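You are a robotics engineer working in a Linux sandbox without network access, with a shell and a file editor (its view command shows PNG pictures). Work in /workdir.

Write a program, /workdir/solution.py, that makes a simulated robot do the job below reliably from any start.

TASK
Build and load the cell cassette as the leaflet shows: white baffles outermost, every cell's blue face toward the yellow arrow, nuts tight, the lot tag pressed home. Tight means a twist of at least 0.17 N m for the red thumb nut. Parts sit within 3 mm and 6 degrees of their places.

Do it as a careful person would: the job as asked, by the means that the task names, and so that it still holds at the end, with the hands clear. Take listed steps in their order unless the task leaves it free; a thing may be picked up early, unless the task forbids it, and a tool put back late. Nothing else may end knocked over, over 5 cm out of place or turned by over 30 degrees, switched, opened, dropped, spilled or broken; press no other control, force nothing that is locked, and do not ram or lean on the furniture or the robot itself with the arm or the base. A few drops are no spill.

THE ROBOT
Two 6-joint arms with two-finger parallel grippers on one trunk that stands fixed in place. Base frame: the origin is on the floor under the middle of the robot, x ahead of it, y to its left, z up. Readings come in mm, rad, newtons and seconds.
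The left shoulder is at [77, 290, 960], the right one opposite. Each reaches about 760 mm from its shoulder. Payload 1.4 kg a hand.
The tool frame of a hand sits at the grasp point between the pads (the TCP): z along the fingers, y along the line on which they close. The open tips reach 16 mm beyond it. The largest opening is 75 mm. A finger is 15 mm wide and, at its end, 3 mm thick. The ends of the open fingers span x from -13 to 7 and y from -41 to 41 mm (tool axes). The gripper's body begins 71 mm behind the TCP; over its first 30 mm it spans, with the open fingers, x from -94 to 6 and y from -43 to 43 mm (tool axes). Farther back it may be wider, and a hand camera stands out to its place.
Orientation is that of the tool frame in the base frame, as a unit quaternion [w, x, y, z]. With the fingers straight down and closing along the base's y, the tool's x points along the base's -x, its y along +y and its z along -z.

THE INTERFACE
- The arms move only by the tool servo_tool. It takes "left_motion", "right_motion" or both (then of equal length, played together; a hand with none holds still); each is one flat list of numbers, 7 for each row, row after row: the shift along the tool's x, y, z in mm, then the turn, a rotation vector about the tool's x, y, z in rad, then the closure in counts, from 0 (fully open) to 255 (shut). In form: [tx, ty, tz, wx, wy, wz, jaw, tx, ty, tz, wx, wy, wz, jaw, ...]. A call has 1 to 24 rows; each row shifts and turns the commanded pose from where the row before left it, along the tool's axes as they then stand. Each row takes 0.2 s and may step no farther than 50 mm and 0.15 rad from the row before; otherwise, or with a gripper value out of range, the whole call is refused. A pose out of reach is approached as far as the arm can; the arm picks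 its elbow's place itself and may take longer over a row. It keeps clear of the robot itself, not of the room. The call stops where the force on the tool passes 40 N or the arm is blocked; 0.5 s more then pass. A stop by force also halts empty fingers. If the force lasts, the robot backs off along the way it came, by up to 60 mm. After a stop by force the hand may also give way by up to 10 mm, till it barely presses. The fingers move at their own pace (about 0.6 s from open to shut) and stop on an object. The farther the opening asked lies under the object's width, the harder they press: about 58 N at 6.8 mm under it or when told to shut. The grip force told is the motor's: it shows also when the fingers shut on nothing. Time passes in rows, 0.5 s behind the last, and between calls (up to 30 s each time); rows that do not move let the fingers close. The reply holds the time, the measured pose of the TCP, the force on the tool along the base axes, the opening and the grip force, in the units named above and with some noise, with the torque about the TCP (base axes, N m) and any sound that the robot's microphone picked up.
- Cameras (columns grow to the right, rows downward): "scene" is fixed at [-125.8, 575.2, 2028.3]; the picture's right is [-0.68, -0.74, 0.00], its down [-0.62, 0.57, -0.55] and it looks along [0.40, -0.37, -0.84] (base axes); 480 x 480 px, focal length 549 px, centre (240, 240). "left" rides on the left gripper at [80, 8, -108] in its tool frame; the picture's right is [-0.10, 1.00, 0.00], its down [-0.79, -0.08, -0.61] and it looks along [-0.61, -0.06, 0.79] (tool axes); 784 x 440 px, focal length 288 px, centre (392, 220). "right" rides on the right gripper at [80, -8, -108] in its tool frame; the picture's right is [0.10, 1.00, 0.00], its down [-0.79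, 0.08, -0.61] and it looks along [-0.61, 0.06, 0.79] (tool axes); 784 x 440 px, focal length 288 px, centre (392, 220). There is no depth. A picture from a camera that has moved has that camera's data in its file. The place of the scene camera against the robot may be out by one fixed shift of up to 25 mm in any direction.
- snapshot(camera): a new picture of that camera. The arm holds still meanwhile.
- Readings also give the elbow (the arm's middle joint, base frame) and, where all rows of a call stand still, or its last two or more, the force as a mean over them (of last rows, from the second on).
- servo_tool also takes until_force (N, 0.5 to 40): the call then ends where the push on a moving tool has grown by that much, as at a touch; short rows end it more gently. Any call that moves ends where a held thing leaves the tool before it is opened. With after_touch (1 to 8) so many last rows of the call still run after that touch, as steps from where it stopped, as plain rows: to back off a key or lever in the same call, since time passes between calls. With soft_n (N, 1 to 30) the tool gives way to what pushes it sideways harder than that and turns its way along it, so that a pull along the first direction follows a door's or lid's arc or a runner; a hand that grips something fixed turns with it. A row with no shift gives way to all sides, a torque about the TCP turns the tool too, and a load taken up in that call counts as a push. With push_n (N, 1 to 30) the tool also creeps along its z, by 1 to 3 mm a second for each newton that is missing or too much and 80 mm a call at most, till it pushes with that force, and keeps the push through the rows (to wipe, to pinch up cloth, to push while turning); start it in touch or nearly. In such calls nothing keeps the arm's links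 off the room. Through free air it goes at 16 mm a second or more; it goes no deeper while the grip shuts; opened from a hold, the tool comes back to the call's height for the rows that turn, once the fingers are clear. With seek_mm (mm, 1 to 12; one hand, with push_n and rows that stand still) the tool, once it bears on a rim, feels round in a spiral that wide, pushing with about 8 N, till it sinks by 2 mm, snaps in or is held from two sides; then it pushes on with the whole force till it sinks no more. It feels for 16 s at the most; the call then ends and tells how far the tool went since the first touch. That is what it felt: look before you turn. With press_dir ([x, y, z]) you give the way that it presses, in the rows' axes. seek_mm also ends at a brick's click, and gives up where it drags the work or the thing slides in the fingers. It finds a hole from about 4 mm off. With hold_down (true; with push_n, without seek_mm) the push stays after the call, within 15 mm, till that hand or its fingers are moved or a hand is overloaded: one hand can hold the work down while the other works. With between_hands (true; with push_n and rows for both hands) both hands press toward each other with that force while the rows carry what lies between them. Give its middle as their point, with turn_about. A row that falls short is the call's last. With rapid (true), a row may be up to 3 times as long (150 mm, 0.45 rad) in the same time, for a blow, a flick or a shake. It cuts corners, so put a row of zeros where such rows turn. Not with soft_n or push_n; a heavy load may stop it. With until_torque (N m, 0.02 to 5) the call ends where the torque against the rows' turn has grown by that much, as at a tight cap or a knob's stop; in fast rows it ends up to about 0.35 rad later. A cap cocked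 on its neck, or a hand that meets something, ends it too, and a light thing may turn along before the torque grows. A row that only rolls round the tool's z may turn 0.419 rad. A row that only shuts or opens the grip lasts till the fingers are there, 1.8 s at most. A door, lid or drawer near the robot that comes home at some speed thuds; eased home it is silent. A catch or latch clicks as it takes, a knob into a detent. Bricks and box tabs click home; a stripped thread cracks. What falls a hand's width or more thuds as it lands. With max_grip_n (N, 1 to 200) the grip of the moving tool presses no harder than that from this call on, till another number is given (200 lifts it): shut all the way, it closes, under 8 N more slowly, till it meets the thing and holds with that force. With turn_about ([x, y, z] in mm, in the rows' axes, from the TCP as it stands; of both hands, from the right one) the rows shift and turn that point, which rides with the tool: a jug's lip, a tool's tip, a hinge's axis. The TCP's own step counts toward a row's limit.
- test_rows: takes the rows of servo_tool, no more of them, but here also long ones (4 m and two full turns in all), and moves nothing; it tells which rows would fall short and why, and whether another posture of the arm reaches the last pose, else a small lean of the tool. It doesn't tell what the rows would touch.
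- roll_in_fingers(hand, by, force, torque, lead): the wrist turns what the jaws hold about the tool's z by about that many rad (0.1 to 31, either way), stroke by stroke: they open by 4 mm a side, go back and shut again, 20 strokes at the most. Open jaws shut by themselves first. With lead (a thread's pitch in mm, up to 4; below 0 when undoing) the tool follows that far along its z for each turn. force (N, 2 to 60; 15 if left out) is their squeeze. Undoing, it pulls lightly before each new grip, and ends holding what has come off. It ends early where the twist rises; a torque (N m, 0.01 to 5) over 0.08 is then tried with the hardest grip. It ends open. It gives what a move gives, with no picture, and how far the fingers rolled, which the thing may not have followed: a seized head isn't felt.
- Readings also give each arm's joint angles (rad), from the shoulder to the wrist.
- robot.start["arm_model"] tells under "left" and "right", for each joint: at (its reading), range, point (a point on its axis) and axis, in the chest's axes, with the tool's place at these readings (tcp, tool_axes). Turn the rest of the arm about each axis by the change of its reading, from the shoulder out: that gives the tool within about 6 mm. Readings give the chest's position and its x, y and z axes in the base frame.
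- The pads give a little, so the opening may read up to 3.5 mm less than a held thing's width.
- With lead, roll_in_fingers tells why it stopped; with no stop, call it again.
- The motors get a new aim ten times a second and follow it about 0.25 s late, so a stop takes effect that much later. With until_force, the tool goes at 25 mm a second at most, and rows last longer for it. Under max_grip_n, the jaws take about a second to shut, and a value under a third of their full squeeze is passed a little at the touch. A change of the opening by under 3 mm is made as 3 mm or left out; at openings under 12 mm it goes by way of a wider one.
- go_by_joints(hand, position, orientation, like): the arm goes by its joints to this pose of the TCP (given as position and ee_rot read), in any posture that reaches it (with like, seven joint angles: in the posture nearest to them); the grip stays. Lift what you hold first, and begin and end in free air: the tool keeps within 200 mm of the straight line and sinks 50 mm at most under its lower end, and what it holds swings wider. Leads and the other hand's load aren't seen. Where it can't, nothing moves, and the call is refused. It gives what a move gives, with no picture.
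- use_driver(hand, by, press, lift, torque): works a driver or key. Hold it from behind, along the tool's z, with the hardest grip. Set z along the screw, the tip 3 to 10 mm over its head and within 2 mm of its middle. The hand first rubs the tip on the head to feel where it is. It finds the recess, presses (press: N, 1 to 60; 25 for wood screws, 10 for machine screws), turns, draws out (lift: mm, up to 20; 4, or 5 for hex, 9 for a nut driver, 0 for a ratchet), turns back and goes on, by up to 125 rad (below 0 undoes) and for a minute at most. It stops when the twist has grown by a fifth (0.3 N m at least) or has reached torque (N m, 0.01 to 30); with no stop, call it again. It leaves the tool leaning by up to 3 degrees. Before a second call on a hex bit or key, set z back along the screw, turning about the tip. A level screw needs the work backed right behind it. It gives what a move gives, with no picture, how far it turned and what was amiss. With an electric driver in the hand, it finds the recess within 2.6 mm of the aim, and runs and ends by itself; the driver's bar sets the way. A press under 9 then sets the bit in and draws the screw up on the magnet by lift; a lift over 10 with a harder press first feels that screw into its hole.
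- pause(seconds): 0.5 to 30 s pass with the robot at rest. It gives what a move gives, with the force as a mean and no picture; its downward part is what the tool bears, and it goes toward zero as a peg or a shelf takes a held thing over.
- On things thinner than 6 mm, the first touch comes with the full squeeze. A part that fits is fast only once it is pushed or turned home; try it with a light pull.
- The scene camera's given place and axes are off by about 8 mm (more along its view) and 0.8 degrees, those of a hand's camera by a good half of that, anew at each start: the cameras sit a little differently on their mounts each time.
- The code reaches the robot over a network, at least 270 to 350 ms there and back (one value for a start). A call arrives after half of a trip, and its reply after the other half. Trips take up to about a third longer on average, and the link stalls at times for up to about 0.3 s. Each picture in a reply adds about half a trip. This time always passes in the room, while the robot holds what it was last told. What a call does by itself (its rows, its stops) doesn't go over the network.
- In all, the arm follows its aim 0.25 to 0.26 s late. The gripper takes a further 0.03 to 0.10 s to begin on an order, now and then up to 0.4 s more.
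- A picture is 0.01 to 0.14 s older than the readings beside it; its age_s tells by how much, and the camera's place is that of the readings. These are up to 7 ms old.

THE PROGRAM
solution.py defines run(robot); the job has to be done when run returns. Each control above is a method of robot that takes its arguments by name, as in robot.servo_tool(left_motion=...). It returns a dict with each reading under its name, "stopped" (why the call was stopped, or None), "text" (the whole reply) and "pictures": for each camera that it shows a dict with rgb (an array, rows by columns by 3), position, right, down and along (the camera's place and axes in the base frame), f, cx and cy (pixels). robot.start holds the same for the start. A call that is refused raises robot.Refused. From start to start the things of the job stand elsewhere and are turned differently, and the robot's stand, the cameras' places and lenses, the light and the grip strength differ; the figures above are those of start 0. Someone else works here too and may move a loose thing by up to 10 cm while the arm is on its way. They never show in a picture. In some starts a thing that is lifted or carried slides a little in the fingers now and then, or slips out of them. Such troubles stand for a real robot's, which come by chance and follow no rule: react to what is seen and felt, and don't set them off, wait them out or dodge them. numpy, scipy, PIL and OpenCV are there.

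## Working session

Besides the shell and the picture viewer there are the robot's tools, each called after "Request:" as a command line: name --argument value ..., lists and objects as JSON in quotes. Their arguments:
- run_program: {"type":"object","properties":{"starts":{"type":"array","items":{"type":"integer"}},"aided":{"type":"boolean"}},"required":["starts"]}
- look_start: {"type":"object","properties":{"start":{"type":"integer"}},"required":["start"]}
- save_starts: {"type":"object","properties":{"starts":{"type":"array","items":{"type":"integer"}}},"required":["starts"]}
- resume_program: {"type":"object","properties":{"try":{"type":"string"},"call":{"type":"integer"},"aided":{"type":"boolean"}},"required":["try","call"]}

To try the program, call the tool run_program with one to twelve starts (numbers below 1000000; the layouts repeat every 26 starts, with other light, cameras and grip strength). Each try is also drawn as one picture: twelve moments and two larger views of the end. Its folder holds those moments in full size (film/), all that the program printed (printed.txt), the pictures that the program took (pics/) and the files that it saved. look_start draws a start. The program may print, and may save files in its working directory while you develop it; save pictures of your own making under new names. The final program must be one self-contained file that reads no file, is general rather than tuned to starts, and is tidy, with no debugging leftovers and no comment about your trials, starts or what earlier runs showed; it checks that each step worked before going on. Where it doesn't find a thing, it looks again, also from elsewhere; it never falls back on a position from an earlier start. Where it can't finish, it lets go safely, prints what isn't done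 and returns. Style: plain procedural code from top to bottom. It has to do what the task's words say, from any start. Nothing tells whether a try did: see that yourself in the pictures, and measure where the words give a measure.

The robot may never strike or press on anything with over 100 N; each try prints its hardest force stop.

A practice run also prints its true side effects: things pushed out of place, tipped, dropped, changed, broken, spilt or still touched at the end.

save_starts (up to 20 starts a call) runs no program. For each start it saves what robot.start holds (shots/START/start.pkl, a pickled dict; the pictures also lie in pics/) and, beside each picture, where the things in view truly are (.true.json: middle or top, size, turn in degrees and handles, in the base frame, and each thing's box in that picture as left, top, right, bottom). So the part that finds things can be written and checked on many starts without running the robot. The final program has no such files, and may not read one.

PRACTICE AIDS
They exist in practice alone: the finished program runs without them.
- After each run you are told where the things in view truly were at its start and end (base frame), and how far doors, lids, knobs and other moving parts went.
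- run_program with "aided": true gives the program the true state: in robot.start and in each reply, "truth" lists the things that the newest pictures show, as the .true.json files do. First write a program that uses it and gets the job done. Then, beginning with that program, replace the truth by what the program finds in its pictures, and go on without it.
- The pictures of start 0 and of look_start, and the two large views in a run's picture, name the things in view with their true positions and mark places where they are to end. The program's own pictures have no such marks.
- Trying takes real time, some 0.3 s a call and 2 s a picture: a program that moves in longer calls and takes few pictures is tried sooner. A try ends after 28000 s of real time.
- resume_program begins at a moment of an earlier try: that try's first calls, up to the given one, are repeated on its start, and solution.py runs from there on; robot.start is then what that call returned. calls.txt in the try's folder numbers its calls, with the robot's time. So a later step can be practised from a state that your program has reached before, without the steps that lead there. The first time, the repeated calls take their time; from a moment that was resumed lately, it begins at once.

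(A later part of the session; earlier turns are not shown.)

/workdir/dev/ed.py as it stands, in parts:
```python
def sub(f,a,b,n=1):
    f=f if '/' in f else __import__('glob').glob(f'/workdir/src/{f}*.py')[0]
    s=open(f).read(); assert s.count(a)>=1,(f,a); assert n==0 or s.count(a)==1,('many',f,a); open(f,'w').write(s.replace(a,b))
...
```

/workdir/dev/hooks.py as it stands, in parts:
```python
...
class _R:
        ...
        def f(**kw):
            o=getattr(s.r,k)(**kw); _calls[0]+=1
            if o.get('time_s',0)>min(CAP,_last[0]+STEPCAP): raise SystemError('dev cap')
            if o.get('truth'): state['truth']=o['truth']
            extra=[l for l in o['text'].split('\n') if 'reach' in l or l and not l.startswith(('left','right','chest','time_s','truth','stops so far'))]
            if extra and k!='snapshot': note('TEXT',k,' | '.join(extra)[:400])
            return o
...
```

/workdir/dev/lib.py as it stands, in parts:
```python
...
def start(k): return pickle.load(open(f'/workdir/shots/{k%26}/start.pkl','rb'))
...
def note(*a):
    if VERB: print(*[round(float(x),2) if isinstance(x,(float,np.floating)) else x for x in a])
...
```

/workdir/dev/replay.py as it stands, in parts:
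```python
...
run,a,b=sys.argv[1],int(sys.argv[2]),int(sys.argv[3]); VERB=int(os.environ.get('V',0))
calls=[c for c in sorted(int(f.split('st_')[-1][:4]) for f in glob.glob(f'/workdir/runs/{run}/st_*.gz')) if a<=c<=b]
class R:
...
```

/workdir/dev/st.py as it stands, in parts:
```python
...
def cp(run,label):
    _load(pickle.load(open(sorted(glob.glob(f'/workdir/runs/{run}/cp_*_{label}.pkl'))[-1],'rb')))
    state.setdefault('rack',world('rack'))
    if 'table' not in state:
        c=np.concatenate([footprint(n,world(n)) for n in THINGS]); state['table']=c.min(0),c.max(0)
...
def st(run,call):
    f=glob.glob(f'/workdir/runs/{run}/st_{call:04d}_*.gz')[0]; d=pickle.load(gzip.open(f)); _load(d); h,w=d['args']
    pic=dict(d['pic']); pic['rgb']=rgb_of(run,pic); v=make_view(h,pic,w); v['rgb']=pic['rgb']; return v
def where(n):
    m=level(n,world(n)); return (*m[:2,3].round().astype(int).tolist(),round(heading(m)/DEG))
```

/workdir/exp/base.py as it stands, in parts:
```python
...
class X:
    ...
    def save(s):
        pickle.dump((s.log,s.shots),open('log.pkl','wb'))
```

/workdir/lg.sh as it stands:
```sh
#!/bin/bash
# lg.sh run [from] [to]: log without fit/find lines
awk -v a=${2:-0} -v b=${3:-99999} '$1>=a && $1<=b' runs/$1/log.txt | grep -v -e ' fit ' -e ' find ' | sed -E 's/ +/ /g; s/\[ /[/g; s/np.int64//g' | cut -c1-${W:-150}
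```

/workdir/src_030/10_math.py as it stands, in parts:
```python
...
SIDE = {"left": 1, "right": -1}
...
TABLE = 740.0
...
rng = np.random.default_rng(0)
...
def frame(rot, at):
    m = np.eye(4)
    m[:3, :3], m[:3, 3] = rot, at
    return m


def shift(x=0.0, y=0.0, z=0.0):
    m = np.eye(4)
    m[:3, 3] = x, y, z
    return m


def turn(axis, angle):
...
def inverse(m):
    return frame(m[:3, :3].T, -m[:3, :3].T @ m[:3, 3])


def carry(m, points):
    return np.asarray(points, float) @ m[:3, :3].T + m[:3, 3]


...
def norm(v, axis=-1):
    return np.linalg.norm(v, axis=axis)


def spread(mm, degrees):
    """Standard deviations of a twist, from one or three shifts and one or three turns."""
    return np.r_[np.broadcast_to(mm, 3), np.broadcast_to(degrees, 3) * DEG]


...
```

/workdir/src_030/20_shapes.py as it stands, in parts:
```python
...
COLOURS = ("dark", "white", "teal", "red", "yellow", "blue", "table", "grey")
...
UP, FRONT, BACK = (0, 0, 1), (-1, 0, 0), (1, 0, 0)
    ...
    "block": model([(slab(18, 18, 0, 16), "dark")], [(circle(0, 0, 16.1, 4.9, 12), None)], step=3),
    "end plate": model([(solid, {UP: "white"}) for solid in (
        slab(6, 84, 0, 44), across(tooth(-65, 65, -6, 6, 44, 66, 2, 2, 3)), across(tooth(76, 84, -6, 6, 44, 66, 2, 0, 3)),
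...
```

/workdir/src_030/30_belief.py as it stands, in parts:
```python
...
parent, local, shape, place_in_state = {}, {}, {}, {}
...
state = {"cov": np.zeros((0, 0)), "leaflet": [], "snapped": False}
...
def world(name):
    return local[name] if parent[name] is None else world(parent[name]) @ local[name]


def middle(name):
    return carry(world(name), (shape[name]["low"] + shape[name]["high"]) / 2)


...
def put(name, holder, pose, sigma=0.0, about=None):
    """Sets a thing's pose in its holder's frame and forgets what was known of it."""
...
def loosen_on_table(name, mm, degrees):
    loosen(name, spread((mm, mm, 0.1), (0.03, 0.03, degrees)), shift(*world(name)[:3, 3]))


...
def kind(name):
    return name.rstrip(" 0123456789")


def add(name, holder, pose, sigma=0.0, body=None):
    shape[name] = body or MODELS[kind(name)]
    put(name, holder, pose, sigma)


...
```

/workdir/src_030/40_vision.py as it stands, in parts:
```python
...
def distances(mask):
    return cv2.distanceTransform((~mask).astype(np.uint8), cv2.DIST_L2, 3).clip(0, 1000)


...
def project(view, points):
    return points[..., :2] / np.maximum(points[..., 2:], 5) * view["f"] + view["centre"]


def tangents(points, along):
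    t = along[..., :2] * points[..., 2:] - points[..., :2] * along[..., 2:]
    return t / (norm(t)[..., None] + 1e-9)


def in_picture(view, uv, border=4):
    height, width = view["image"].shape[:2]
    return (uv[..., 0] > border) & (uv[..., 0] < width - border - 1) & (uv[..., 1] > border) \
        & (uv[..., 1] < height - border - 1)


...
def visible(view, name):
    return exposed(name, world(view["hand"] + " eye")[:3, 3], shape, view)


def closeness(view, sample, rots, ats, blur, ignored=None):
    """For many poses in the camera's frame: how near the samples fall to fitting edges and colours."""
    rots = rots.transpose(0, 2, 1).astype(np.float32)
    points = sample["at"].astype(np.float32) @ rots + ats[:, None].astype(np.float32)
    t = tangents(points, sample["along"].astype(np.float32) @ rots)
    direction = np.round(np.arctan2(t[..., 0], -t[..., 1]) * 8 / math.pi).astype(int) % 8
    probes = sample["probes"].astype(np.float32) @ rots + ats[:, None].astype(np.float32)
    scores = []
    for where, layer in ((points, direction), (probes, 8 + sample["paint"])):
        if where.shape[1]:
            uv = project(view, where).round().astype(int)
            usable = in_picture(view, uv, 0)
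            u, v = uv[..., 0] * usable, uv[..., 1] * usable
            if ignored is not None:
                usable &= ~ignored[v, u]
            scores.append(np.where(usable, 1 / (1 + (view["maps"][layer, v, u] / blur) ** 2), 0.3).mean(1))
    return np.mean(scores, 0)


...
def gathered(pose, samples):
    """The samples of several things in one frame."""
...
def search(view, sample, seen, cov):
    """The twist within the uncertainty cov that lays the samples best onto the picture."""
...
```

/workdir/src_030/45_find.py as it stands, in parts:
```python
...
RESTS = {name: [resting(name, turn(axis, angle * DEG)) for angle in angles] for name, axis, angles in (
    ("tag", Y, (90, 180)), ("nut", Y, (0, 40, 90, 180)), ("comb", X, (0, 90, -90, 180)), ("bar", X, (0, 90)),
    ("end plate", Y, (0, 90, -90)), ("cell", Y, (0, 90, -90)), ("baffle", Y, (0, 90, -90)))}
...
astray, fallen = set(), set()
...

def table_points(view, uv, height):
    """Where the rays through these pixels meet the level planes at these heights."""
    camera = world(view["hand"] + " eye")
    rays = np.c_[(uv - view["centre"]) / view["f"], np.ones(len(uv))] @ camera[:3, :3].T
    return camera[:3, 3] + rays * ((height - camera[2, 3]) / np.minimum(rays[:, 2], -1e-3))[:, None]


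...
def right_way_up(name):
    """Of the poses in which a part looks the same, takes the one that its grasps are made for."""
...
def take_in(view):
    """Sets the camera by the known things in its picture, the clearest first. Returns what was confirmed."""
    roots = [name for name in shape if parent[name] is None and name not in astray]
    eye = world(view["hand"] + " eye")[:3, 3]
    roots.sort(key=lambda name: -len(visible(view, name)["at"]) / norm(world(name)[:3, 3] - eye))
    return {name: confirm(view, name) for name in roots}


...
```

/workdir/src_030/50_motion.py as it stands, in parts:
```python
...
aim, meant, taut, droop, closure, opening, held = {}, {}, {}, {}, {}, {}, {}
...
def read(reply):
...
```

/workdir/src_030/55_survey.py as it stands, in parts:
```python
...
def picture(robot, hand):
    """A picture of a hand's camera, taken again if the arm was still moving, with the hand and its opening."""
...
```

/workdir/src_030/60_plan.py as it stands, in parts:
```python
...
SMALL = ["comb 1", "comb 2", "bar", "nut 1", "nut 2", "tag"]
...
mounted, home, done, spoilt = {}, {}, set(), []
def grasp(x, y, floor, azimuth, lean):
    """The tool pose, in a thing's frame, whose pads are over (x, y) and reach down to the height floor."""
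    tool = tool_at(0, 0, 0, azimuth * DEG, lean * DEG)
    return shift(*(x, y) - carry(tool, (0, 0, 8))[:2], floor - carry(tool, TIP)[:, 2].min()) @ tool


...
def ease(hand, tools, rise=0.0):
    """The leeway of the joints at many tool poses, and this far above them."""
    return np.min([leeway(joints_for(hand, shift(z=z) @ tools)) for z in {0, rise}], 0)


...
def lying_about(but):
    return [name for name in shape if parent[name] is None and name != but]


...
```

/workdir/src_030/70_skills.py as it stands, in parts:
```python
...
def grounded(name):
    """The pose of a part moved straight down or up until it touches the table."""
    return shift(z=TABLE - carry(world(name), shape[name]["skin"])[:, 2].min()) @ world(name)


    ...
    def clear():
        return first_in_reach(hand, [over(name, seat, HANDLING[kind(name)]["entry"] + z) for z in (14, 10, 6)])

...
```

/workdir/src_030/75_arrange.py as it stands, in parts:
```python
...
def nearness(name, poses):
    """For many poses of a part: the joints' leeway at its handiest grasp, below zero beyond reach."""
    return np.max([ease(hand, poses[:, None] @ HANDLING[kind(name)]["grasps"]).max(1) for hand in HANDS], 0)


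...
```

```bash
cd /workdir && export OMP_NUM_THREADS=1 OPENBLAS_NUM_THREADS=1; cat > dev/show.py <<'E'
"""show.py run:call ... -> v/a.png whole overlays"""
import sys,glob,os
from PIL import Image,ImageDraw
fs=[]
for a in sys.argv[1:]:
    if ':' in a: r,a=a.split(':')
    have=sorted(int(f[-8:-4]) for f in glob.glob(f'/workdir/runs/{r}/ov_*.jpg'))
    fs.append((r,min(have,key=lambda k:abs(k-int(a)))))
c=min(int(os.environ.get('C',2)),len(fs)); w=int(os.environ.get('S',1568//c)); t=w*880//1568
W=Image.new('RGB',(c*w,t*((len(fs)+c-1)//c)))
for i,(r,a) in enumerate(fs):
    im=Image.open(f'/workdir/runs/{r}/ov_{a:04d}.jpg').resize((w,t),Image.LANCZOS); ImageDraw.Draw(im).text((4,22),r,fill=(255,255,0)); W.paste(im,((i%c)*w,(i//c)*t))
W.save('/workdir/v/a.png'); print([a for r,a in fs])
E
C=2 python dev/show.py 030_start1:143 695 030_start3:553 599 030_start20:195 030_start23:178
```

```text
[143, 695, 553, 599, 196, 178]
```

View /workdir/v/a.png

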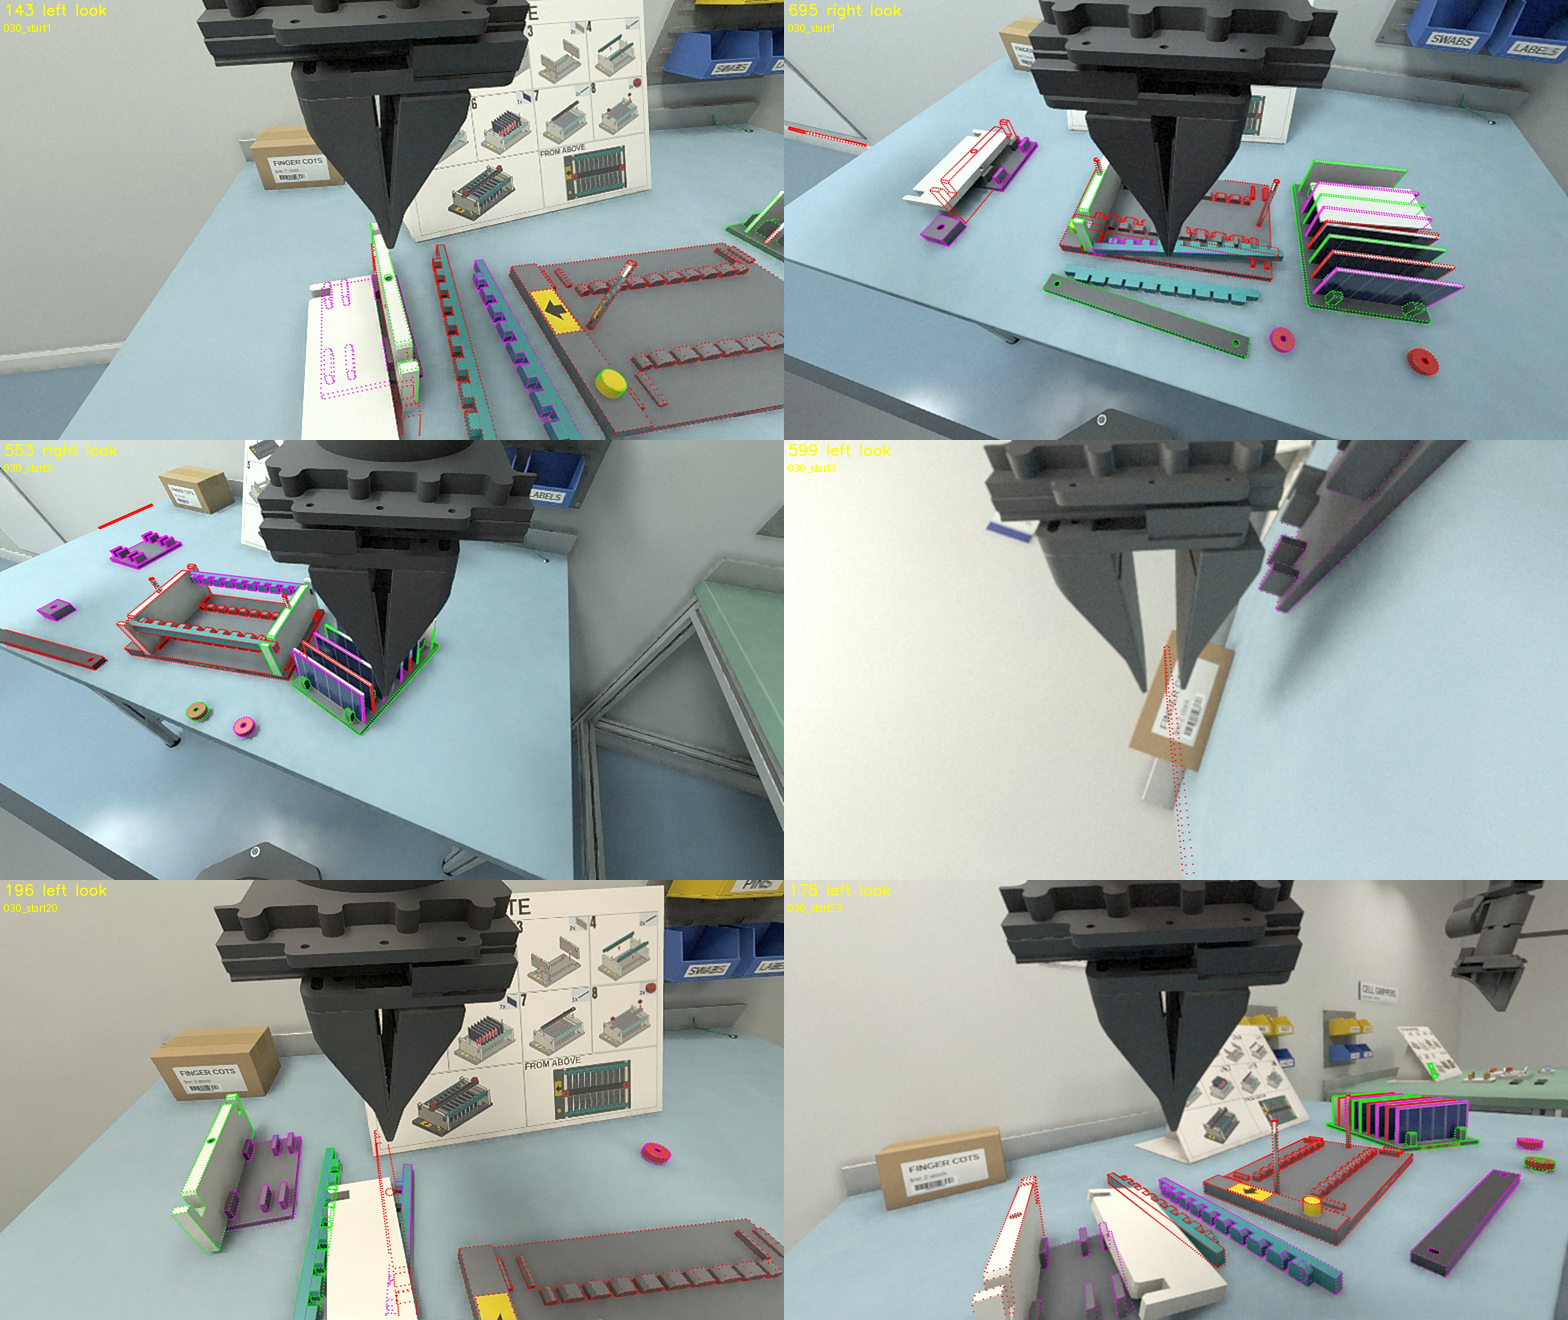

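```bash
cd /workdir && W=165 ./lg.sh 030_start14 20 400 | grep -vE "tooth|SOUGHT.*False|arrive|drag |TRUE|CHECKPOINT|^ ?\[" | head -60
```

```text
20 68.6 blue [0.92 0.73 0.67 0.69 0.74 0.8 0.84 0. 0. 0. 0. 0. 0. 0. 0. 0. 0. 0. ]
22 88.6 SOUGHT tag True
24 102.2 RAKE tag comb 1 left [578.11 52.85 794.07] [0.63 0.21 -0.75] [537.61 149.78] [707.12 229.4 ]
30 121.4 at grasp comb 1 [1.13 -0.46 -0.36 -0.4 -0.1 0.19] [0.0, -0.1, 0.5]
31 122.8 shut 9.1
33 126.3 TROUBLE no grip on comb 1
36 133.9 SOUGHT tag True
38 147.1 RAKE tag bar left [579.78 42.25 794.66] [0.61 0.24 -0.75] [536.12 132.76] [704.77 222.83]
44 169.6 at grasp bar [0.23 -0.32 0.6 -0.12 0.04 -0.22] [-0.3, 0.9, 0.3]
45 171.0 shut 21.1
47 172.9 in hand [-0.65 0.02 -0.63 0. -0.4 0.04]
47 172.9 tight route left -16.32
56 202.3 tight route left -6.72
58 205.7 SOUGHT tag True
58 205.7 RAKED tag False [765.77 204.81]
58 205.7 RAKE tag bar left [611.06 90.38 793.62] [0.59 0.31 -0.74] [578.65 144.63] [739. 249.61]
65 229.0 tight route left -6.09
67 233.4 RAKED tag True [739. 249.61]
67 233.4 tight route left -1.79
73 248.2 TEXT servo_tool stopped in row 1 (left hand): the arm was blocked (hand on something outside); the commanded pose is now the measured one
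73 249.7 TROUBLE stopped in row 1 (left hand): the arm was blocked (hand on something outside); the commanded pose is now the measured one
96 305.4 SOUGHT tag True
98 312.7 SOUGHT tag True
100 326.3 RAKE tag bar left [639.42 406.74 794.66] [0.54 -0.38 -0.75] [584.35 338.65] [727.96 212.41]
107 350.7 at grasp bar [0.41 -1.14 0.73 0.16 0.22 -0.14] [0.5, 0.0, 1.3]
108 352.6 shut 21.1
110 354.4 in hand [-1.53 -0.02 -0.61 -0.02 -0.43 0. ]
118 380.7 tight route left -5.53
121 387.8 SOUGHT tag True
121 387.8 RAKED tag False [701.97 231.64]
132 409.1 SOUGHT bar True
134 415.0 SOUGHT tag True
134 415.0 course base -15.73 -15.73 [506.2 -17.44] 82.07 ['comb 2', 'nut 1'] ('base', 'right')
134 415.0 STOPOVER comb 2 left [391.52 199.55] 0
140 458.0 at grasp comb 2 [1.91 -0.75 -0.41 -0.17 0.53 0.2 ] [0.4, -0.3, 0.3]
141 459.4 shut 17.0
143 461.4 in hand [-2.09 0.1 -0.96 -0.18 -0.49 -0.09]
155 485.4 STOPOVER nut 1 right [394.58 -267.47] 0
162 505.4 at grasp nut 1 [1.02 1.74 -0.62 -0.14 -0.12 0.1 ] [-1.5, -0.5, 0.3]
163 506.8 shut 23.8
165 508.8 in hand [-1.27 -0.01 -0.68 0. -0.29 0. ]
183 548.4 at grasp base [-1.03 1.47 -1.14 -0.13 -0.28 0.17] [-0.6, -0.9, -0.4]
184 549.8 shut 9.6
234 622.0 DRAGGED base [0.36 -2.06 0.05 -0.01 -0.02 -1.48] [1.06 0.05 1.2 -0.04 -0.09 -0.7 ]
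236 627.9 SOUGHT tag True
236 627.9 course base -2.48 -2.48 [446.35 -18.45] 89.32 ['comb 2'] ('base', 'right')
236 627.9 STOPOVER comb 2 left [378.19 314.03] 0
243 673.2 at grasp comb 2 [-0.41 -0.03 -0.74 -0.33 -0.06 0.09] [-0.7, 1.0, 0.5]
244 674.7 shut 17.0
246 676.7 in hand [0.12 -0.06 0.37 0.02 -0.16 -0.17]
264 718.5 at grasp base [-2.19 -0.94 -2.03 0.12 -0.15 0.17] [0.5, 0.1, -0.2]
265 720.0 at grasp base [-1.55 -0.38 -0.21 0.04 -0.07 0.18] [0.5, -1.2, 0.0]
266 721.4 shut 9.6
278 738.8 DRAGGED base [-2.01 -3.59 0.05 0.01 -0. -0.9 ] [0.27 0.55 -0.95 0.64 0.37 -0.23]
280 744.8 SOUGHT tag True
```

```bash
cd /workdir && export OMP_NUM_THREADS=1 OPENBLAS_NUM_THREADS=1; awk '$1>=309 && $1<=317' runs/030_start11/log.txt | grep -E "fit comb 1|tooth comb 1|TROUBLE|TRUE|SOUGHT" | sed -E 's/ +/ /g' | head -20; awk '$1>=450 && $1<=467' runs/030_start3/log.txt | grep -E "fit rack|TROUBLE|SOUGHT|course" | sed -E 's/ +/ /g' | head -20; C=2 python dev/show.py 030_start11:312 316 030_start3:456 467
```

```text
309 693.5 fit comb 1 0 0.9 1441.9
309 693.5 tooth comb 1 [np.int64(0), np.int64(4), np.int64(4)]
313 707.1 fit comb 1 0 0.86 501.34
313 707.1 tooth comb 1 [np.int64(6), np.int64(4), np.int64(21)]
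313 707.1 TRUE comb 1 [ -63.2 -102.5 230. ] err [20.5 -4.6 8.5] tilt 27
317 715.1 fit comb 1 0 0.5 507.46
317 715.1 fit comb 1 1 0.63 482.44
317 715.1 fit comb 1 4 0.71 456.95
317 715.1 TRUE comb 1 [ -63.2 -102.5 230. ] err [20.8 -4.8 8.4] tilt 27
317 715.1 TROUBLE comb 1 is not where it was
452 1145.6 fit rack 0 0.96 126.63
456 1159.8 fit rack 0 0.65 2780.28
456 1159.8 fit rack 1 0.63 2813.71
456 1159.8 fit rack 4 0.65 2798.72
456 1159.8 SOUGHT rack False
456 1159.8 TROUBLE rack is not where it was
461 1178.0 SOUGHT rack False
463 1185.7 SOUGHT rack True
463 1185.7 course base -1.38 -1.38 [436.7 34.75] -69.06 [] ('end plate 1', 'left')
463 1185.7 course rack -9.03 -15.03 [ 473.41 -197.86] -15.09 [] ('rack', 'left')
467 1211.7 fit rack 0 0.65 2687.52
467 1211.7 fit rack 1 0.62 2687.78
467 1211.7 fit rack 4 0.62 2688.53
467 1211.7 SOUGHT rack False
467 1211.7 TROUBLE rack is not where it was
[313, 317, 456, 467]
```

View /workdir/v/a.png

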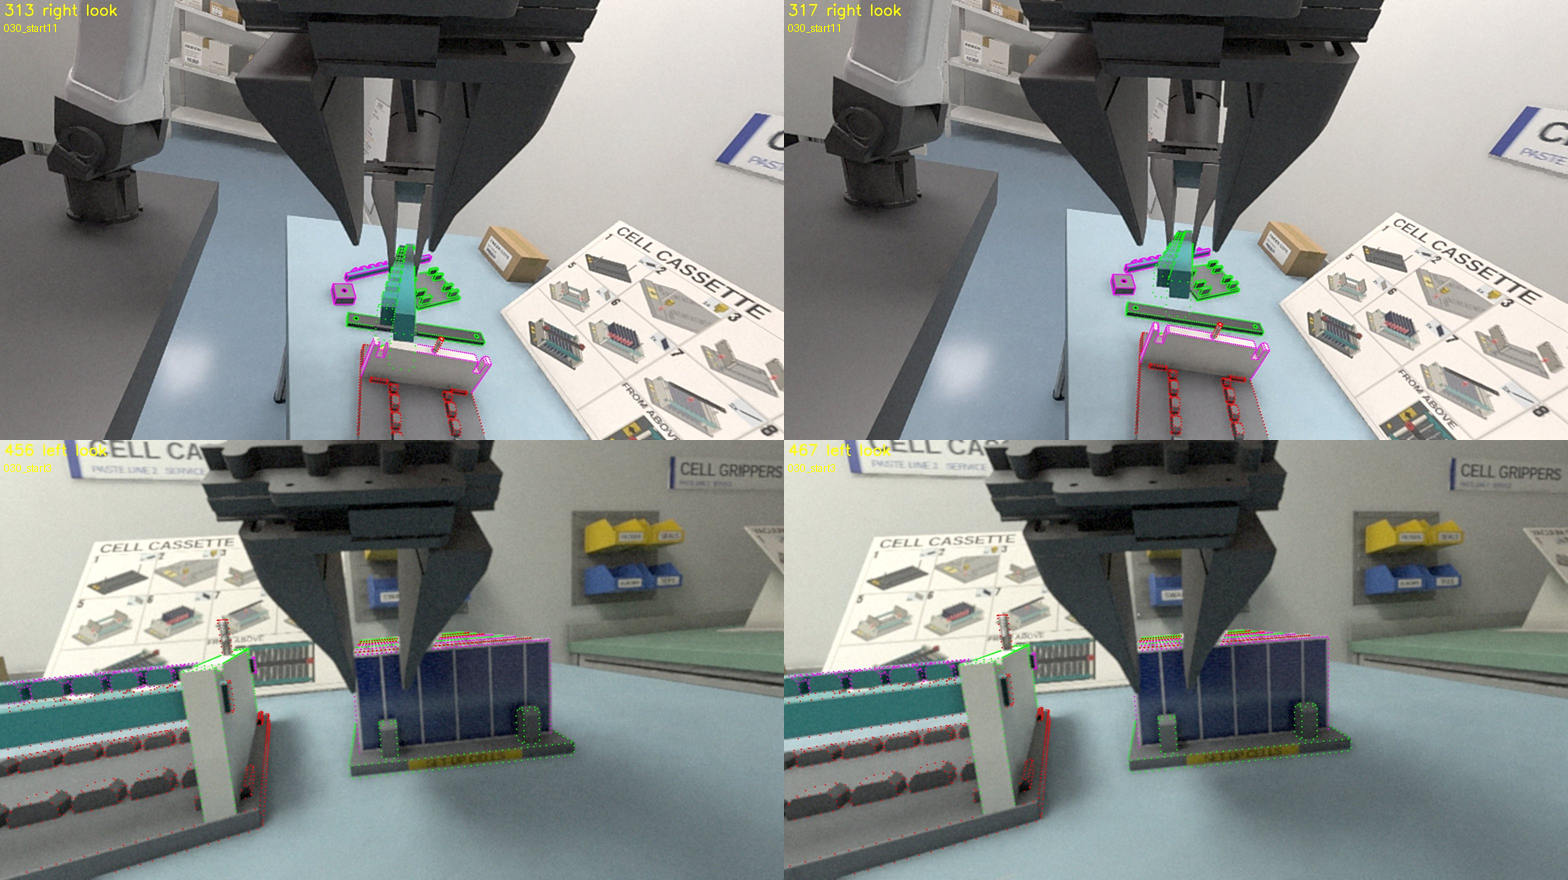

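```bash
cd /workdir && export OMP_NUM_THREADS=1 OPENBLAS_NUM_THREADS=1; C=3 python dev/show.py 030_start14:22 29 54 58 67 72 98 121 134; grep -hE "fit (rack|base) 0 0\.(5[5-9]|6[0-7]) " runs/030_start*/log.txt runs/029_start*/log.txt | awk '$NF>1500' | wc -l
```

```text
[22, 29, 50, 58, 67, 69, 98, 121, 134]
20
```

View /workdir/v/a.png

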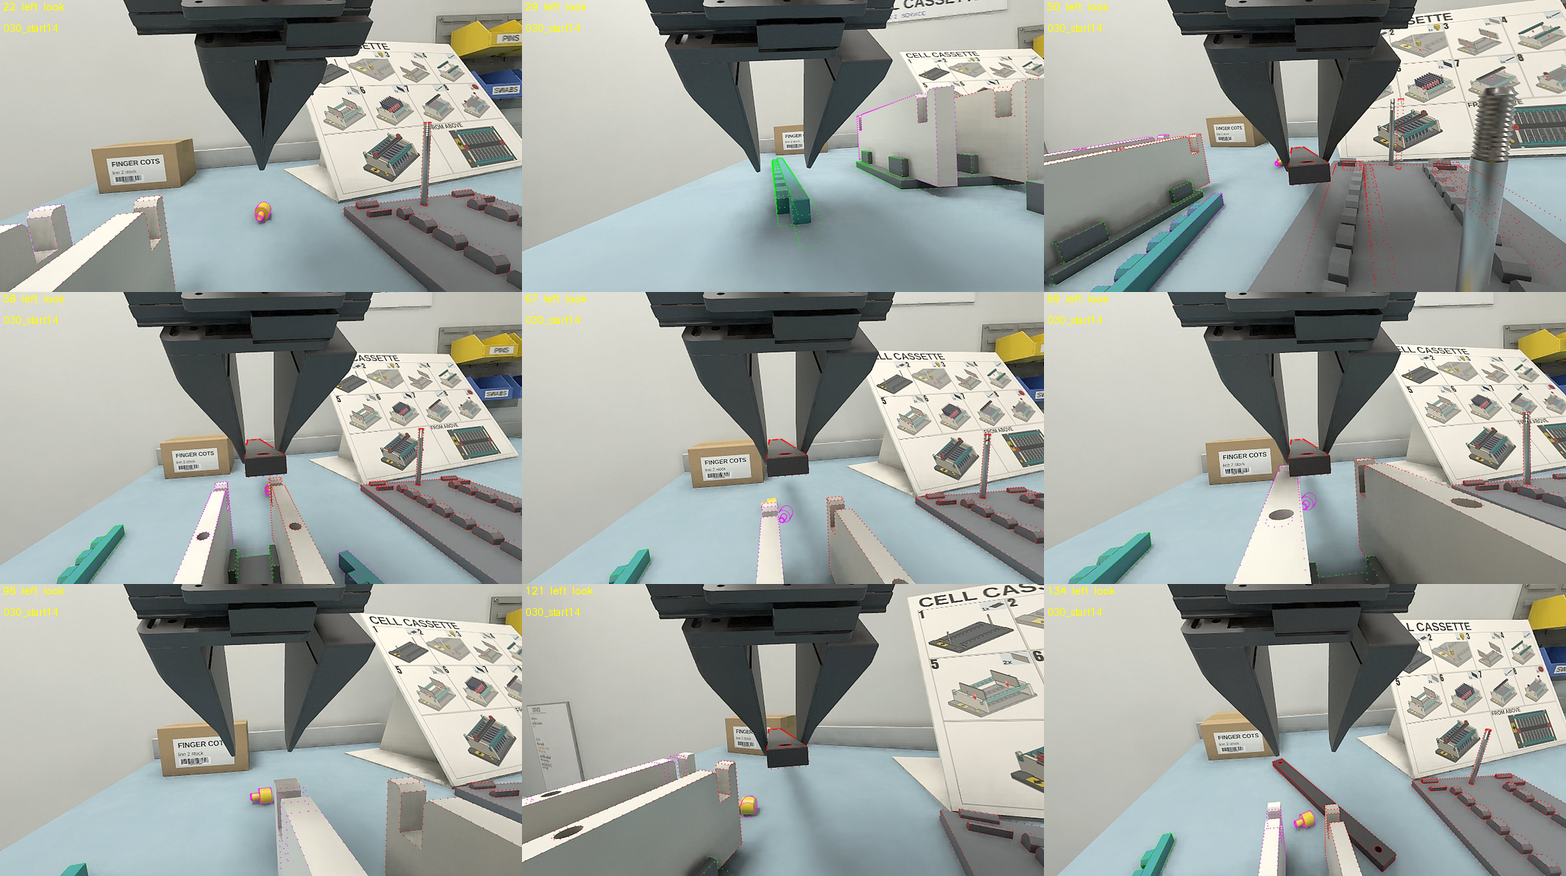

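```bash
cd /workdir && export OMP_NUM_THREADS=1 OPENBLAS_NUM_THREADS=1; cat ps.sh; cat > dev/far.py <<'E'
exec(open('/workdir/dev/st.py').read())
import re
best={}
for f in sorted(glob.glob('/workdir/runs/0[23]*_start*/cp_*_survey.pkl')):
    best[int(re.search(r'start(\d+)',f)[1])%26]=f.split('/')[3]
for k in sorted(best):
    cp(best[k],'survey')
    far={n:(where(n)[:2],round(float(nearness(n,world(n)[None])[0]),2)) for n in SMALL if nearness(n,world(n)[None])[0]<0.03}
    print(k,best[k][:3],far)
E
timeout 200 python dev/far.py; W=150 ./lg.sh 028_start14 20 130 | grep -E "RAKE|STOPOVER|TRANSFER|TROUBLE"
```

```text
#!/bin/bash
# ps.sh layouts... : plansim on two cores
export OMP_NUM_THREADS=1 OPENBLAS_NUM_THREADS=1
for s in "$@"; do ls -d runs/*_start$s | while read d; do ls $d/cp_*survey.pkl >/dev/null 2>&1 && basename $d; done | tail -1; done | xargs -P2 -n1 timeout 400 python dev/plansim.py 2>&1 | sed -E 's/ \([-0-9, ]+\)->\([-0-9, ]+\)( \||$)/,/g; s/ by (base|rack|end plate [12]) (left|right)//g; s/aside //g; s/DRAG //g; s/\([-0-9, ]+\)->/>/g' | cut -c1-${W:-420}
0 029 {}
1 030 {}
2 027 {}
3 030 {}
4 027 {}
5 030 {}
6 027 {}
7 027 {}
8 030 {'comb 2': ((655, 95), -1.02)}
11 030 {'nut 1': ((747, -271), -0.44), 'tag': ((619, 408), -0.8)}
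13 030 {'comb 2': ((628, 162), -0.98)}
14 030 {'tag': ((742, 143), -0.59)}
15 027 {}
16 027 {}
17 027 {}
18 027 {}
19 027 {}
20 030 {}
21 030 {}
22 030 {}
23 030 {}
24 029 {}
25 030 {}
24 90.8 RAKE tag comb 1 left [698.03 143.82 781.52] [0.95 -0.07 -0.31] [582.56 152.3 ] [653.45 145.3 ]
46 143.5 RAKED tag False [755.9 134.1]
46 143.5 RAKE tag comb 1 left [692.49 145.39 788.52] [0.92 -0.14 -0.37] [584.4 161.61] [659.68 148.54]
56 169.7 RAKED tag False [700.91 146.95]
56 169.7 RAKE tag comb 1 left [638.85 131.08 789.15] [0.88 0.28 -0.38] [563.83 107.35] [637.34 126.84]
64 188.3 RAKED tag False [674.39 133.97]
64 188.3 RAKE tag comb 1 left [609.4 121.33 794.24] [0.88 0.22 -0.42] [504.12 95.12] [580.75 110.66]
73 210.2 RAKED tag False [662.85 110.16]
86 239.8 STOPOVER tag left [491.45 357.97]
111 292.3 STOPOVER tag left [382.6 345.73]
```

```bash
cd /workdir && export OMP_NUM_THREADS=1 OPENBLAS_NUM_THREADS=1; cat > /tmp/t.py <<'E'
exec(open('/workdir/dev/st.py').read())
for run,n,hand in (('030_start14','tag','left'),('030_start11','nut 1','right')):
    cp(run,'survey'); p=world(n)[:2,3]; a=math.atan2(*((60,300*SIDE[hand])-p)[::-1])
    for lean in (50,65,80):
      for back in (96,112):
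        hold=grasp(-back,0,3,0,lean); out=[]
        for slant in (0.35,0.45,0.55,0.65,0.75,0.9):
            start=shift(*p-22*np.array([math.cos(a),math.sin(a)]),TABLE+2.5)@turn(Z,a+math.pi)
            tool=start@shift(12/math.tan(slant))@turn(Y,slant)@shift(-128)@hold
            out.append(round(float(ease(hand,tool,25)),2))
        print(run,lean,back,out)
E
timeout 100 python /tmp/t.py
```

```text
030_start14 50 96 [0.38, 0.03, -0.83, -1.22, -1.57, -2.1]
030_start14 50 112 [0.51, 0.15, -0.7, -1.15, -1.54, -2.09]
030_start14 65 96 [1.07, 0.72, 0.33, -0.38, -1.03, -1.55]
030_start14 65 112 [1.11, 0.84, 0.43, -0.02, -0.96, -1.52]
030_start14 80 96 [0.88, 1.01, 1.02, 0.6, 0.15, -1.03]
030_start14 80 112 [0.81, 0.95, 1.13, 0.68, 0.21, -1.0]
030_start11 50 96 [0.45, 0.1, -0.75, -1.16, -1.53, -2.07]
030_start11 50 112 [0.59, 0.22, -0.6, -1.09, -1.51, -2.06]
030_start11 65 96 [1.14, 0.81, 0.4, -0.04, -0.96, -1.5]
030_start11 65 112 [1.07, 0.93, 0.5, 0.05, -0.89, -1.47]
030_start11 80 96 [0.83, 0.97, 1.11, 0.67, 0.22, -0.96]
030_start11 80 112 [0.76, 0.9, 1.1, 0.76, 0.28, -0.93]
```

```bash
cd /workdir && cat dev/ed.py dev/lib.py | head -80; grep -n "fallen\|astray" src/*.py | cut -c1-150 | wc -l; python - <<'E'
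import re,glob
for r in ['030_start1','030_start3','030_start20','030_start23','030_start25','030_start21','029_start0','028_start5','027_start16','027_start19']:
    ov=sorted(int(f[-8:-4]) for f in glob.glob(f'/workdir/runs/{r}/ov_*.jpg'))
    ev=[(int(l.split()[0]),' '.join(l.split()[2:6])[:22]) for l in open(f'/workdir/runs/{r}/log.txt') if 'DROPPING' in l or 'TEXT' in l and 'left the tool' in l]
    print(r,[(e,[k for k in ov if k>e[0]][:6]) for e in ev])
E
```

```text
def sub(f,a,b,n=1):
    f=f if '/' in f else __import__('glob').glob(f'/workdir/src/{f}*.py')[0]
    s=open(f).read(); assert s.count(a)>=1,(f,a); assert n==0 or s.count(a)==1,('many',f,a); open(f,'w').write(s.replace(a,b))
def func(f,name,new):
    """replace a whole top-level function"""
    import re,glob
    f=glob.glob(f'/workdir/src/{f}*.py')[0]; s=open(f).read()
    m=re.search(r'^def '+name+r'\(.*?(?=\n\n\n|\n?\Z)',s,re.S|re.M); assert m,(f,name)
    s=s[:m.start()]+new.strip('\n')+s[m.end():] if new else s[:m.start()]+s[m.end()+3:]
    open(f,'w').write(s)
import pickle,sys,time,glob,json,os
for _f in sorted(glob.glob('/workdir/src/[1-4]*.py')): exec(compile(open(_f).read(),_f,'exec'))
np.set_printoptions(precision=2,suppress=True,linewidth=170)
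def overlay(view,rgb,names,scale=2):
    im=cv2.resize(rgb,None,fx=scale,fy=scale,interpolation=cv2.INTER_CUBIC); im=(255*(im/max(1,np.percentile(rgb,99.5))).clip(0,1)**.7).astype(np.uint8)
    for i,n in enumerate(names):
        uv=project(view,carry(inverse(world(view['hand']+' eye'))@world(n),visible(view,n)['at']))
        for u,v in uv: cv2.circle(im,(int(((u+.5)*scale-.5)*16),int(((v+.5)*scale-.5)*16)),int(8*scale),[(255,0,0),(0,255,0),(255,0,255)][i%3],-1,cv2.LINE_AA,4)
    return im[::-1,::-1].copy()
def sheet(ims,out,cols=1):
    ims=list(ims)
    while len(ims)%cols: ims.append(ims[0]*0)
    cv2.imwrite(out,np.vstack([np.hstack(ims[i:i+cols]) for i in range(0,len(ims),cols)])[...,::-1])
def reset(st):
    for d in(parent,local,shape,place_in_state,joints,seen_from,table_colour): d.clear()
    state['cov']=np.zeros((0,0)); state['leaflet']=[]; astray.clear(); fallen.clear()
    for h in HANDS: arm_error[h]=np.zeros(15)
    import types; wake(types.SimpleNamespace(start=st))
def start(k): return pickle.load(open(f'/workdir/shots/{k%26}/start.pkl','rb'))
PAL=np.array([(70,70,70),(255,255,255),(0,200,150),(255,0,0),(255,255,0),(0,0,255),(150,200,230)],np.uint8)
def maskpic(v):
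    im=np.zeros(v['image'].shape,np.uint8)
    for i in(0,6,1,5,2,3,4): im[v['maps'][8+i]==0]=PAL[i]
    return im[::-1,::-1]
VERB=0
def note(*a):
    if VERB: print(*[round(float(x),2) if isinstance(x,(float,np.floating)) else x for x in a])
def trace(*a): pass
def checkpoint(*a): pass
34
030_start1 [((56, 'DROPPING tag [351.83 4'), [62, 64, 66, 68, 70, 73]), ((138, 'DROPPING end plate 1'), [143, 145, 148, 150, 152, 154]), ((313, 'DROPPING comb 2 [392.3'), [318, 321, 323, 325, 328, 332]), ((681, 'DROPPING baffle 1 ['), [686, 688, 691, 693, 695, 697]), ((825, 'DROPPING baffle 2 ['), [830, 832, 834])]
030_start3 [((58, 'DROPPING tag [412.59 3'), [65, 67, 69, 71, 74, 78]), ((199, 'DROPPING end plate 1'), [204, 206, 208, 210, 212, 214]), ((303, 'DROPPING comb 2 [480.8'), [308, 310, 312, 314, 318, 322]), ((531, 'DROPPING baffle 1 ['), [536, 538, 541, 545, 549, 551])]
030_start20 [((58, 'DROPPING tag [448.01 4'), [66, 68, 70, 72, 74, 78]), ((190, 'DROPPING end plate 1'), [196, 198, 200, 202, 204, 206])]
030_start23 [((57, 'DROPPING tag [325.35 5'), [65, 67, 69, 71, 74, 78]), ((141, 'DROPPING end plate 2'), [146, 148, 151, 153, 155, 157]), ((313, 'DROPPING comb 1 [446.8'), [320, 322, 324, 326, 329, 333])]
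030_start25 [((158, 'TEXT servo_tool heard:'), [160, 162, 165, 168, 170, 172])]
030_start21 []
029_start0 [((249, 'TEXT servo_tool stoppe'), [253, 255, 257, 261, 265, 268])]
028_start5 [((33, 'TEXT servo_tool stoppe'), [38, 40, 42, 45, 49, 53]), ((264, 'TEXT servo_tool stoppe'), [268, 270, 274, 278, 281, 290]), ((893, 'TEXT servo_tool stoppe'), [895, 897, 900, 904, 907, 908]), ((1232, 'TEXT servo_tool heard:'), [1234, 1236, 1238, 1240, 1242, 1244])]
027_start16 [((64, 'TEXT servo_tool heard:'), [66, 68, 71, 75, 77, 86])]
027_start19 [((65, 'TEXT servo_tool stoppe'), [70, 72, 74, 76, 78, 80])]
```

```bash
cd /workdir && cat > src/47_fallen.py <<'E'


# ---------------------------------------------------------------- finding a part that has fallen

def depth_map(view):
    """How far ahead of the camera the known things are, for every second pixel."""
    rows, columns = np.mgrid[:view["image"].shape[0]:2, :view["image"].shape[1]:2]
    rays = np.dstack([(np.dstack([columns, rows]) - view["centre"]) / view["f"], np.ones(rows.shape)])
    depth = np.full(rows.shape, 2000.0)
    for name in set(shape) - astray:
        camera = inverse(world(name)) @ world(view["hand"] + " eye")
        for solid, planes in zip(shape[name]["solids"], shape[name]["planes"]):
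            corners = (project(view, carry(inverse(camera), solid)) / 2).astype(int).clip(0)
            window = tuple(map(slice, corners.min(0)[::-1], corners.max(0)[::-1] + 1))
            rate = rays[window] @ (planes[:, :3] @ camera[:3, :3]).T
            t = -(planes @ camera[:, 3]) / rate
            near, far = np.where(rate < 0, t, 0).max(-1).clip(0), np.where(rate > 0, t, np.inf).min(-1)
            depth[window] = np.minimum(depth[window], np.where(near < far, near, np.inf))
    return depth


def unexplained(view):
    """A record of a picture with the camera's pose, in which only the edges that no known thing explains are left."""
    back, known = inverse(world(view["hand"] + " eye")), np.zeros(view["maps"][:8].shape, np.uint8)
    sample = gathered(inverse(back), {name: visible(view, name) for name in set(shape) - astray})
    lines = np.stack([project(view, sample["at"] + k * sample["along"]) for k in (-0.5, 0.5)], 1).round().astype(np.int32)
    for k, mask in enumerate(known):
        cv2.polylines(mask, list(lines[directions(sample["at"], sample["along"]) == k]), False, 1, 3)
    edges = view["maps"][:8] == 0
    edges &= ~(edges & (known > 0)).any(0)
    maps = np.array([distances(mask) for mask in edges] + list(view["maps"][8:]), np.float16)
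    return dict(view, back=back, maps=maps, depth=depth_map(view))


def coloured_edges(name, count):
    """So many edge samples of a part, each with one coloured face beside it."""
    body = shape[name]
    i, j = rng.permutation(np.argwhere(body["paint"] >= 0))[:count].T
    return {"at": body["at"][i], "along": body["along"][i], "probes": body["probes"][i, j], "paint": body["paint"][i, j],
            "normal": body["normals"][i, j], "other": body["normals"][i, 1 - j] * body["smooth"][i, None]}


def look_of(sample, rots):
    """The colours of the samples at many rotations: pale faces look white from above and grey from the side."""
    white, grey = COLOURS.index("white"), COLOURS.index("grey")
    return np.where(np.isin(sample["paint"], (white, grey)),
                    np.where(rots[:, 2] @ sample["normal"].T > 0.6, white, grey), sample["paint"])


def support(record, sample, rots, ats, blur):
    """For many poses of a part: the share of its samples that should show in a record, and the share that do."""
    paint, eye = look_of(sample, rots), np.einsum("kji,kj->ki", rots, inverse(record["back"])[:3, 3] - ats)
    facing, beyond = (eye @ sample[key].T - (sample[key] * sample["at"]).sum(1) for key in ("normal", "other"))
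    rots, ats = (record["back"][:3, :3] @ rots).transpose(0, 2, 1), carry(record["back"], ats)[:, None]
    points = sample["at"] @ rots + ats
    shown, met = (facing > 0.1 * norm(eye)[:, None]) & (beyond <= 0), 1.0
    for where, layer in ((points, directions(points, sample["along"] @ rots)), (sample["probes"] @ rots + ats, 8 + paint)):
        uv = project(record, where).round().astype(int)
        shown &= in_picture(record, uv)
        u, v = uv[..., 0] * shown, uv[..., 1] * shown
        shown &= where[..., 2] < record["depth"][v // 2, u // 2] + 1
        met = met / (1 + (record["maps"][layer, v, u].astype(float) / blur) ** 2)
    return shown.mean(1), (shown * met).mean(1)


def guesses(record, name, count):
    """Random poses of a part over the table in which it would show its colour beside an unexplained edge."""
    sample, rests = coloured_edges(name, 200), np.array(RESTS[kind(name)])[:, :3, :3]
    rots = (Rotation.from_rotvec(np.outer(rng.uniform(-math.pi, math.pi, count), UP))
            * Rotation.from_rotvec(rng.normal(size=(count, 3)) * rng.uniform(-0.2, 0.7, (count, 1)).clip(0))
            ).as_matrix() @ rng.choice(rests, count)
    k = (rots[:, 2] @ sample["normal"].T + rng.uniform(size=(count, 200))).argmax(1)
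    paint, probes = look_of(sample, rots)[np.arange(count), k], np.einsum("kij,kj->ki", rots, sample["probes"][k])
    heights = TABLE + rng.uniform(-40, 90, count).clip(0) - (rots[:, 2] @ sample["at"].T).min(1) + probes[:, 2]
    ats = np.full((count, 3), np.nan)
    for colour in np.unique(paint):
        pixels = np.argwhere((record["maps"][8 + colour] == 0) & (record["maps"][:8].min(0) < 8))[:, ::-1]
        if len(pixels):
            spots = table_points(record, pixels, TABLE + 30, inverse(record["back"]))
            weights = 1 / (100 + norm(spots - middle(name))) ** 3
            pixels = rng.choice(pixels, (paint == colour).sum(), p=weights / weights.sum())
            ats[paint == colour] = table_points(record, pixels, heights[paint == colour], inverse(record["back"]))
    ats -= probes
    usable = (ats[:, 0] > 150) & (ats[:, 0] < 900) & (abs(ats[:, 1]) < 800)
    for to_leaflet, *_ in state["leaflet"]:
        usable &= (carry(to_leaflet, ats)[:, 0] < -5) | (abs(ats[:, 1]) > 250)
    return rots[usable], ats[usable]


def locate(name, records):
    """Searches several pictures at once for a part in any pose. Returns whether two or more agree on it."""
    rots, ats = map(np.concatenate, zip(*(guesses(record, name, 30000 // len(records)) for record in records)))
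    centre = (shape[name]["low"] + shape[name]["high"]) / 2
    radius = norm(shape[name]["high"] - centre)
    size = 4 + 0.07 * radius
    for count in (150, 100, 60, 40, 24, 12, 6, 3, 1) * bool(len(ats)):
        sample = coloured_edges(name, 100 if count > 50 else 300)
        shown, met = np.array([support(record, sample, rots, ats, max(1.5, 0.6 * size)) for record in records]).swapaxes(0, 1)
        score = (met - 0.25 * shown).sum(0) - 0.01 * (TABLE - ats[:, 2] - (rots[:, 2] @ sample["at"].T).min(1)).clip(0)
        best = []
        for _ in range(count):
            best.append(k := score.argmax())
            score[norm(ats - ats[k]) + 0.7 * radius * norm(rots - rots[k], (1, 2)) < 1.5 * size] = -np.inf
        steps = rng.normal(size=(count, 50, 6)) * size * rng.uniform(size=(count, 50, 1)) / np.repeat((1, radius), 3)
        steps[:, 0] = 0
        moved = Rotation.from_rotvec(steps[..., 3:].reshape(-1, 3)).as_matrix() @ np.repeat(rots[best], 50, 0)
        rots, ats = moved, ((ats + rots @ centre)[best, None] + steps[..., :3]).reshape(-1, 3) - moved @ centre
        size *= 0.78
    if not len(ats):
        return False
    shown, met = shown[:, k], met[:, k]
    note("LOCATE", name, ats[0] + rots[0] @ centre, rots[0][2], shown, met / (shown + 1e-6))
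    if ((shown > 0.12) & (met > 0.45 * shown)).sum() < 2 or met.sum() < 0.45 * shown.sum():
        return False
    put(name, None, frame(rots[0], ats[0]), spread(2, 2))
    right_way_up(name)
    return True
E
cat > /tmp/e.py <<'E'
exec(open('/workdir/dev/ed.py').read())
sub('40','''def in_picture(''','''def directions(points, along):
    """In which of the eight directions these edges run in the picture."""
    t = tangents(points, along)
    return np.round(np.arctan2(t[..., 0], -t[..., 1]) * 8 / math.pi).astype(int) % 8


def in_picture(''')
sub('40','''    t = tangents(points, sample["along"].astype(np.float32) @ rots)
    direction = np.round(np.arctan2(t[..., 0], -t[..., 1]) * 8 / math.pi).astype(int) % 8
''','''    direction = directions(points, sample["along"].astype(np.float32) @ rots)
''')
sub('40','''[:3, 3], shape, view)''','''[:3, 3], set(shape) - astray | {name}, view)''')
sub('45','''def table_points(view, uv, height):
    """Where the rays through these pixels meet the level planes at these heights."""
    camera = world(view["hand"] + " eye")
''','''def table_points(view, uv, height, camera=None):
    """Where the rays through these pixels meet the level planes at these heights."""
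    camera = world(view["hand"] + " eye") if camera is None else camera
''')
sub('20','''(solid, {UP: "white"}) for solid in (''','''(solid, {UP: "white", FRONT: "grey", BACK: "grey"}) for solid in (''')
E
python /tmp/e.py
cat > dev/mkbench.py <<'E'
"""caches anchored views after drops -> /tmp/bench/*.pkl (belief dump + picture)"""
exec(open('/workdir/dev/st.py').read())
os.makedirs('/workdir/dev/bench',exist_ok=True)
CASES=[('030_start1','tag',[62,64,66]),('030_start1','end plate 1',[143,145,148,150]),('030_start1','comb 2',[318,321,323]),('030_start1','baffle 1',[686,688,691,693]),('030_start1','baffle 2',[830,832,834]),
('030_start3','tag',[65,67,69]),('030_start3','end plate 1',[204,206,208,210]),('030_start3','comb 2',[308,310,312]),('030_start3','baffle 1',[536,538,541,545]),
('030_start20','tag',[66,68,70]),('030_start20','end plate 1',[196,198,200,202]),('030_start23','tag',[65,67,69]),('030_start23','end plate 2',[146,148,151,153]),('030_start23','comb 1',[320,322,324]),
('030_start25','end plate 2',[160,162,165,168]),('030_start21','nut 2',[949,951,954,956]),('029_start0','bar',[253,255,257,261]),('028_start5','tag',[38,40,42]),('028_start5','comb 1',[268,270,274]),
('028_start5','cell 7',[1234,1236,1238,1240]),('027_start16','bar',[66,68,71]),('027_start19','tag',[70,72,74])]
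for i,(run,name,calls) in enumerate(CASES):
    if i%2!=int(sys.argv[1]): continue
    out=[]
    have=sorted(int(os.path.basename(f)[3:7]) for f in glob.glob(f'/workdir/runs/{run}/st_*.gz'))
    for c in calls:
        c=min(have,key=lambda k:abs(k-c))
        v=st(run,c)
        if not out:
            start=grounded(name) if parent[name] is None or 1 else 0
        held.clear(); put(name,None,start); astray.add(name); fallen.add(name); mounted.pop(name,None)
        for n in lying_about(None):
            loosen_on_table(n,.6,.3)
        take_in(v)
        r=unexplained(v); r['maps']=r['maps']; r['image']=np.zeros(r['image'].shape[:2]+(0,)); out.append(r)
    pickle.dump((run,name,start,state['leaflet'],out),open(f'/workdir/dev/bench/{i:02d}.pkl','wb')); print(i,run,name,flush=True)
E
export OMP_NUM_THREADS=1 OPENBLAS_NUM_THREADS=1; (timeout 280 python dev/mkbench.py 0 & timeout 280 python dev/mkbench.py 1; wait) 2>&1 | tail -30; df -h /workdir | tail -1
```

```text
0 030_start1 tag
1 030_start1 end plate 1
2 030_start1 comb 2
4 030_start1 baffle 2
3 030_start1 baffle 1
5 030_start3 tag
6 030_start3 end plate 1
7 030_start3 comb 2
8 030_start3 baffle 1
9 030_start20 tag
11 030_start23 tag
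10 030_start20 end plate 1
13 030_start23 comb 1
15 030_start21 nut 2
12 030_start23 end plate 2
17 028_start5 tag
14 030_start25 end plate 2
19 028_start5 cell 7
16 029_start0 bar
21 027_start19 tag
18 028_start5 comb 1
20 027_start16 bar
/dev/vda        252G   12G   70G  15% /
```

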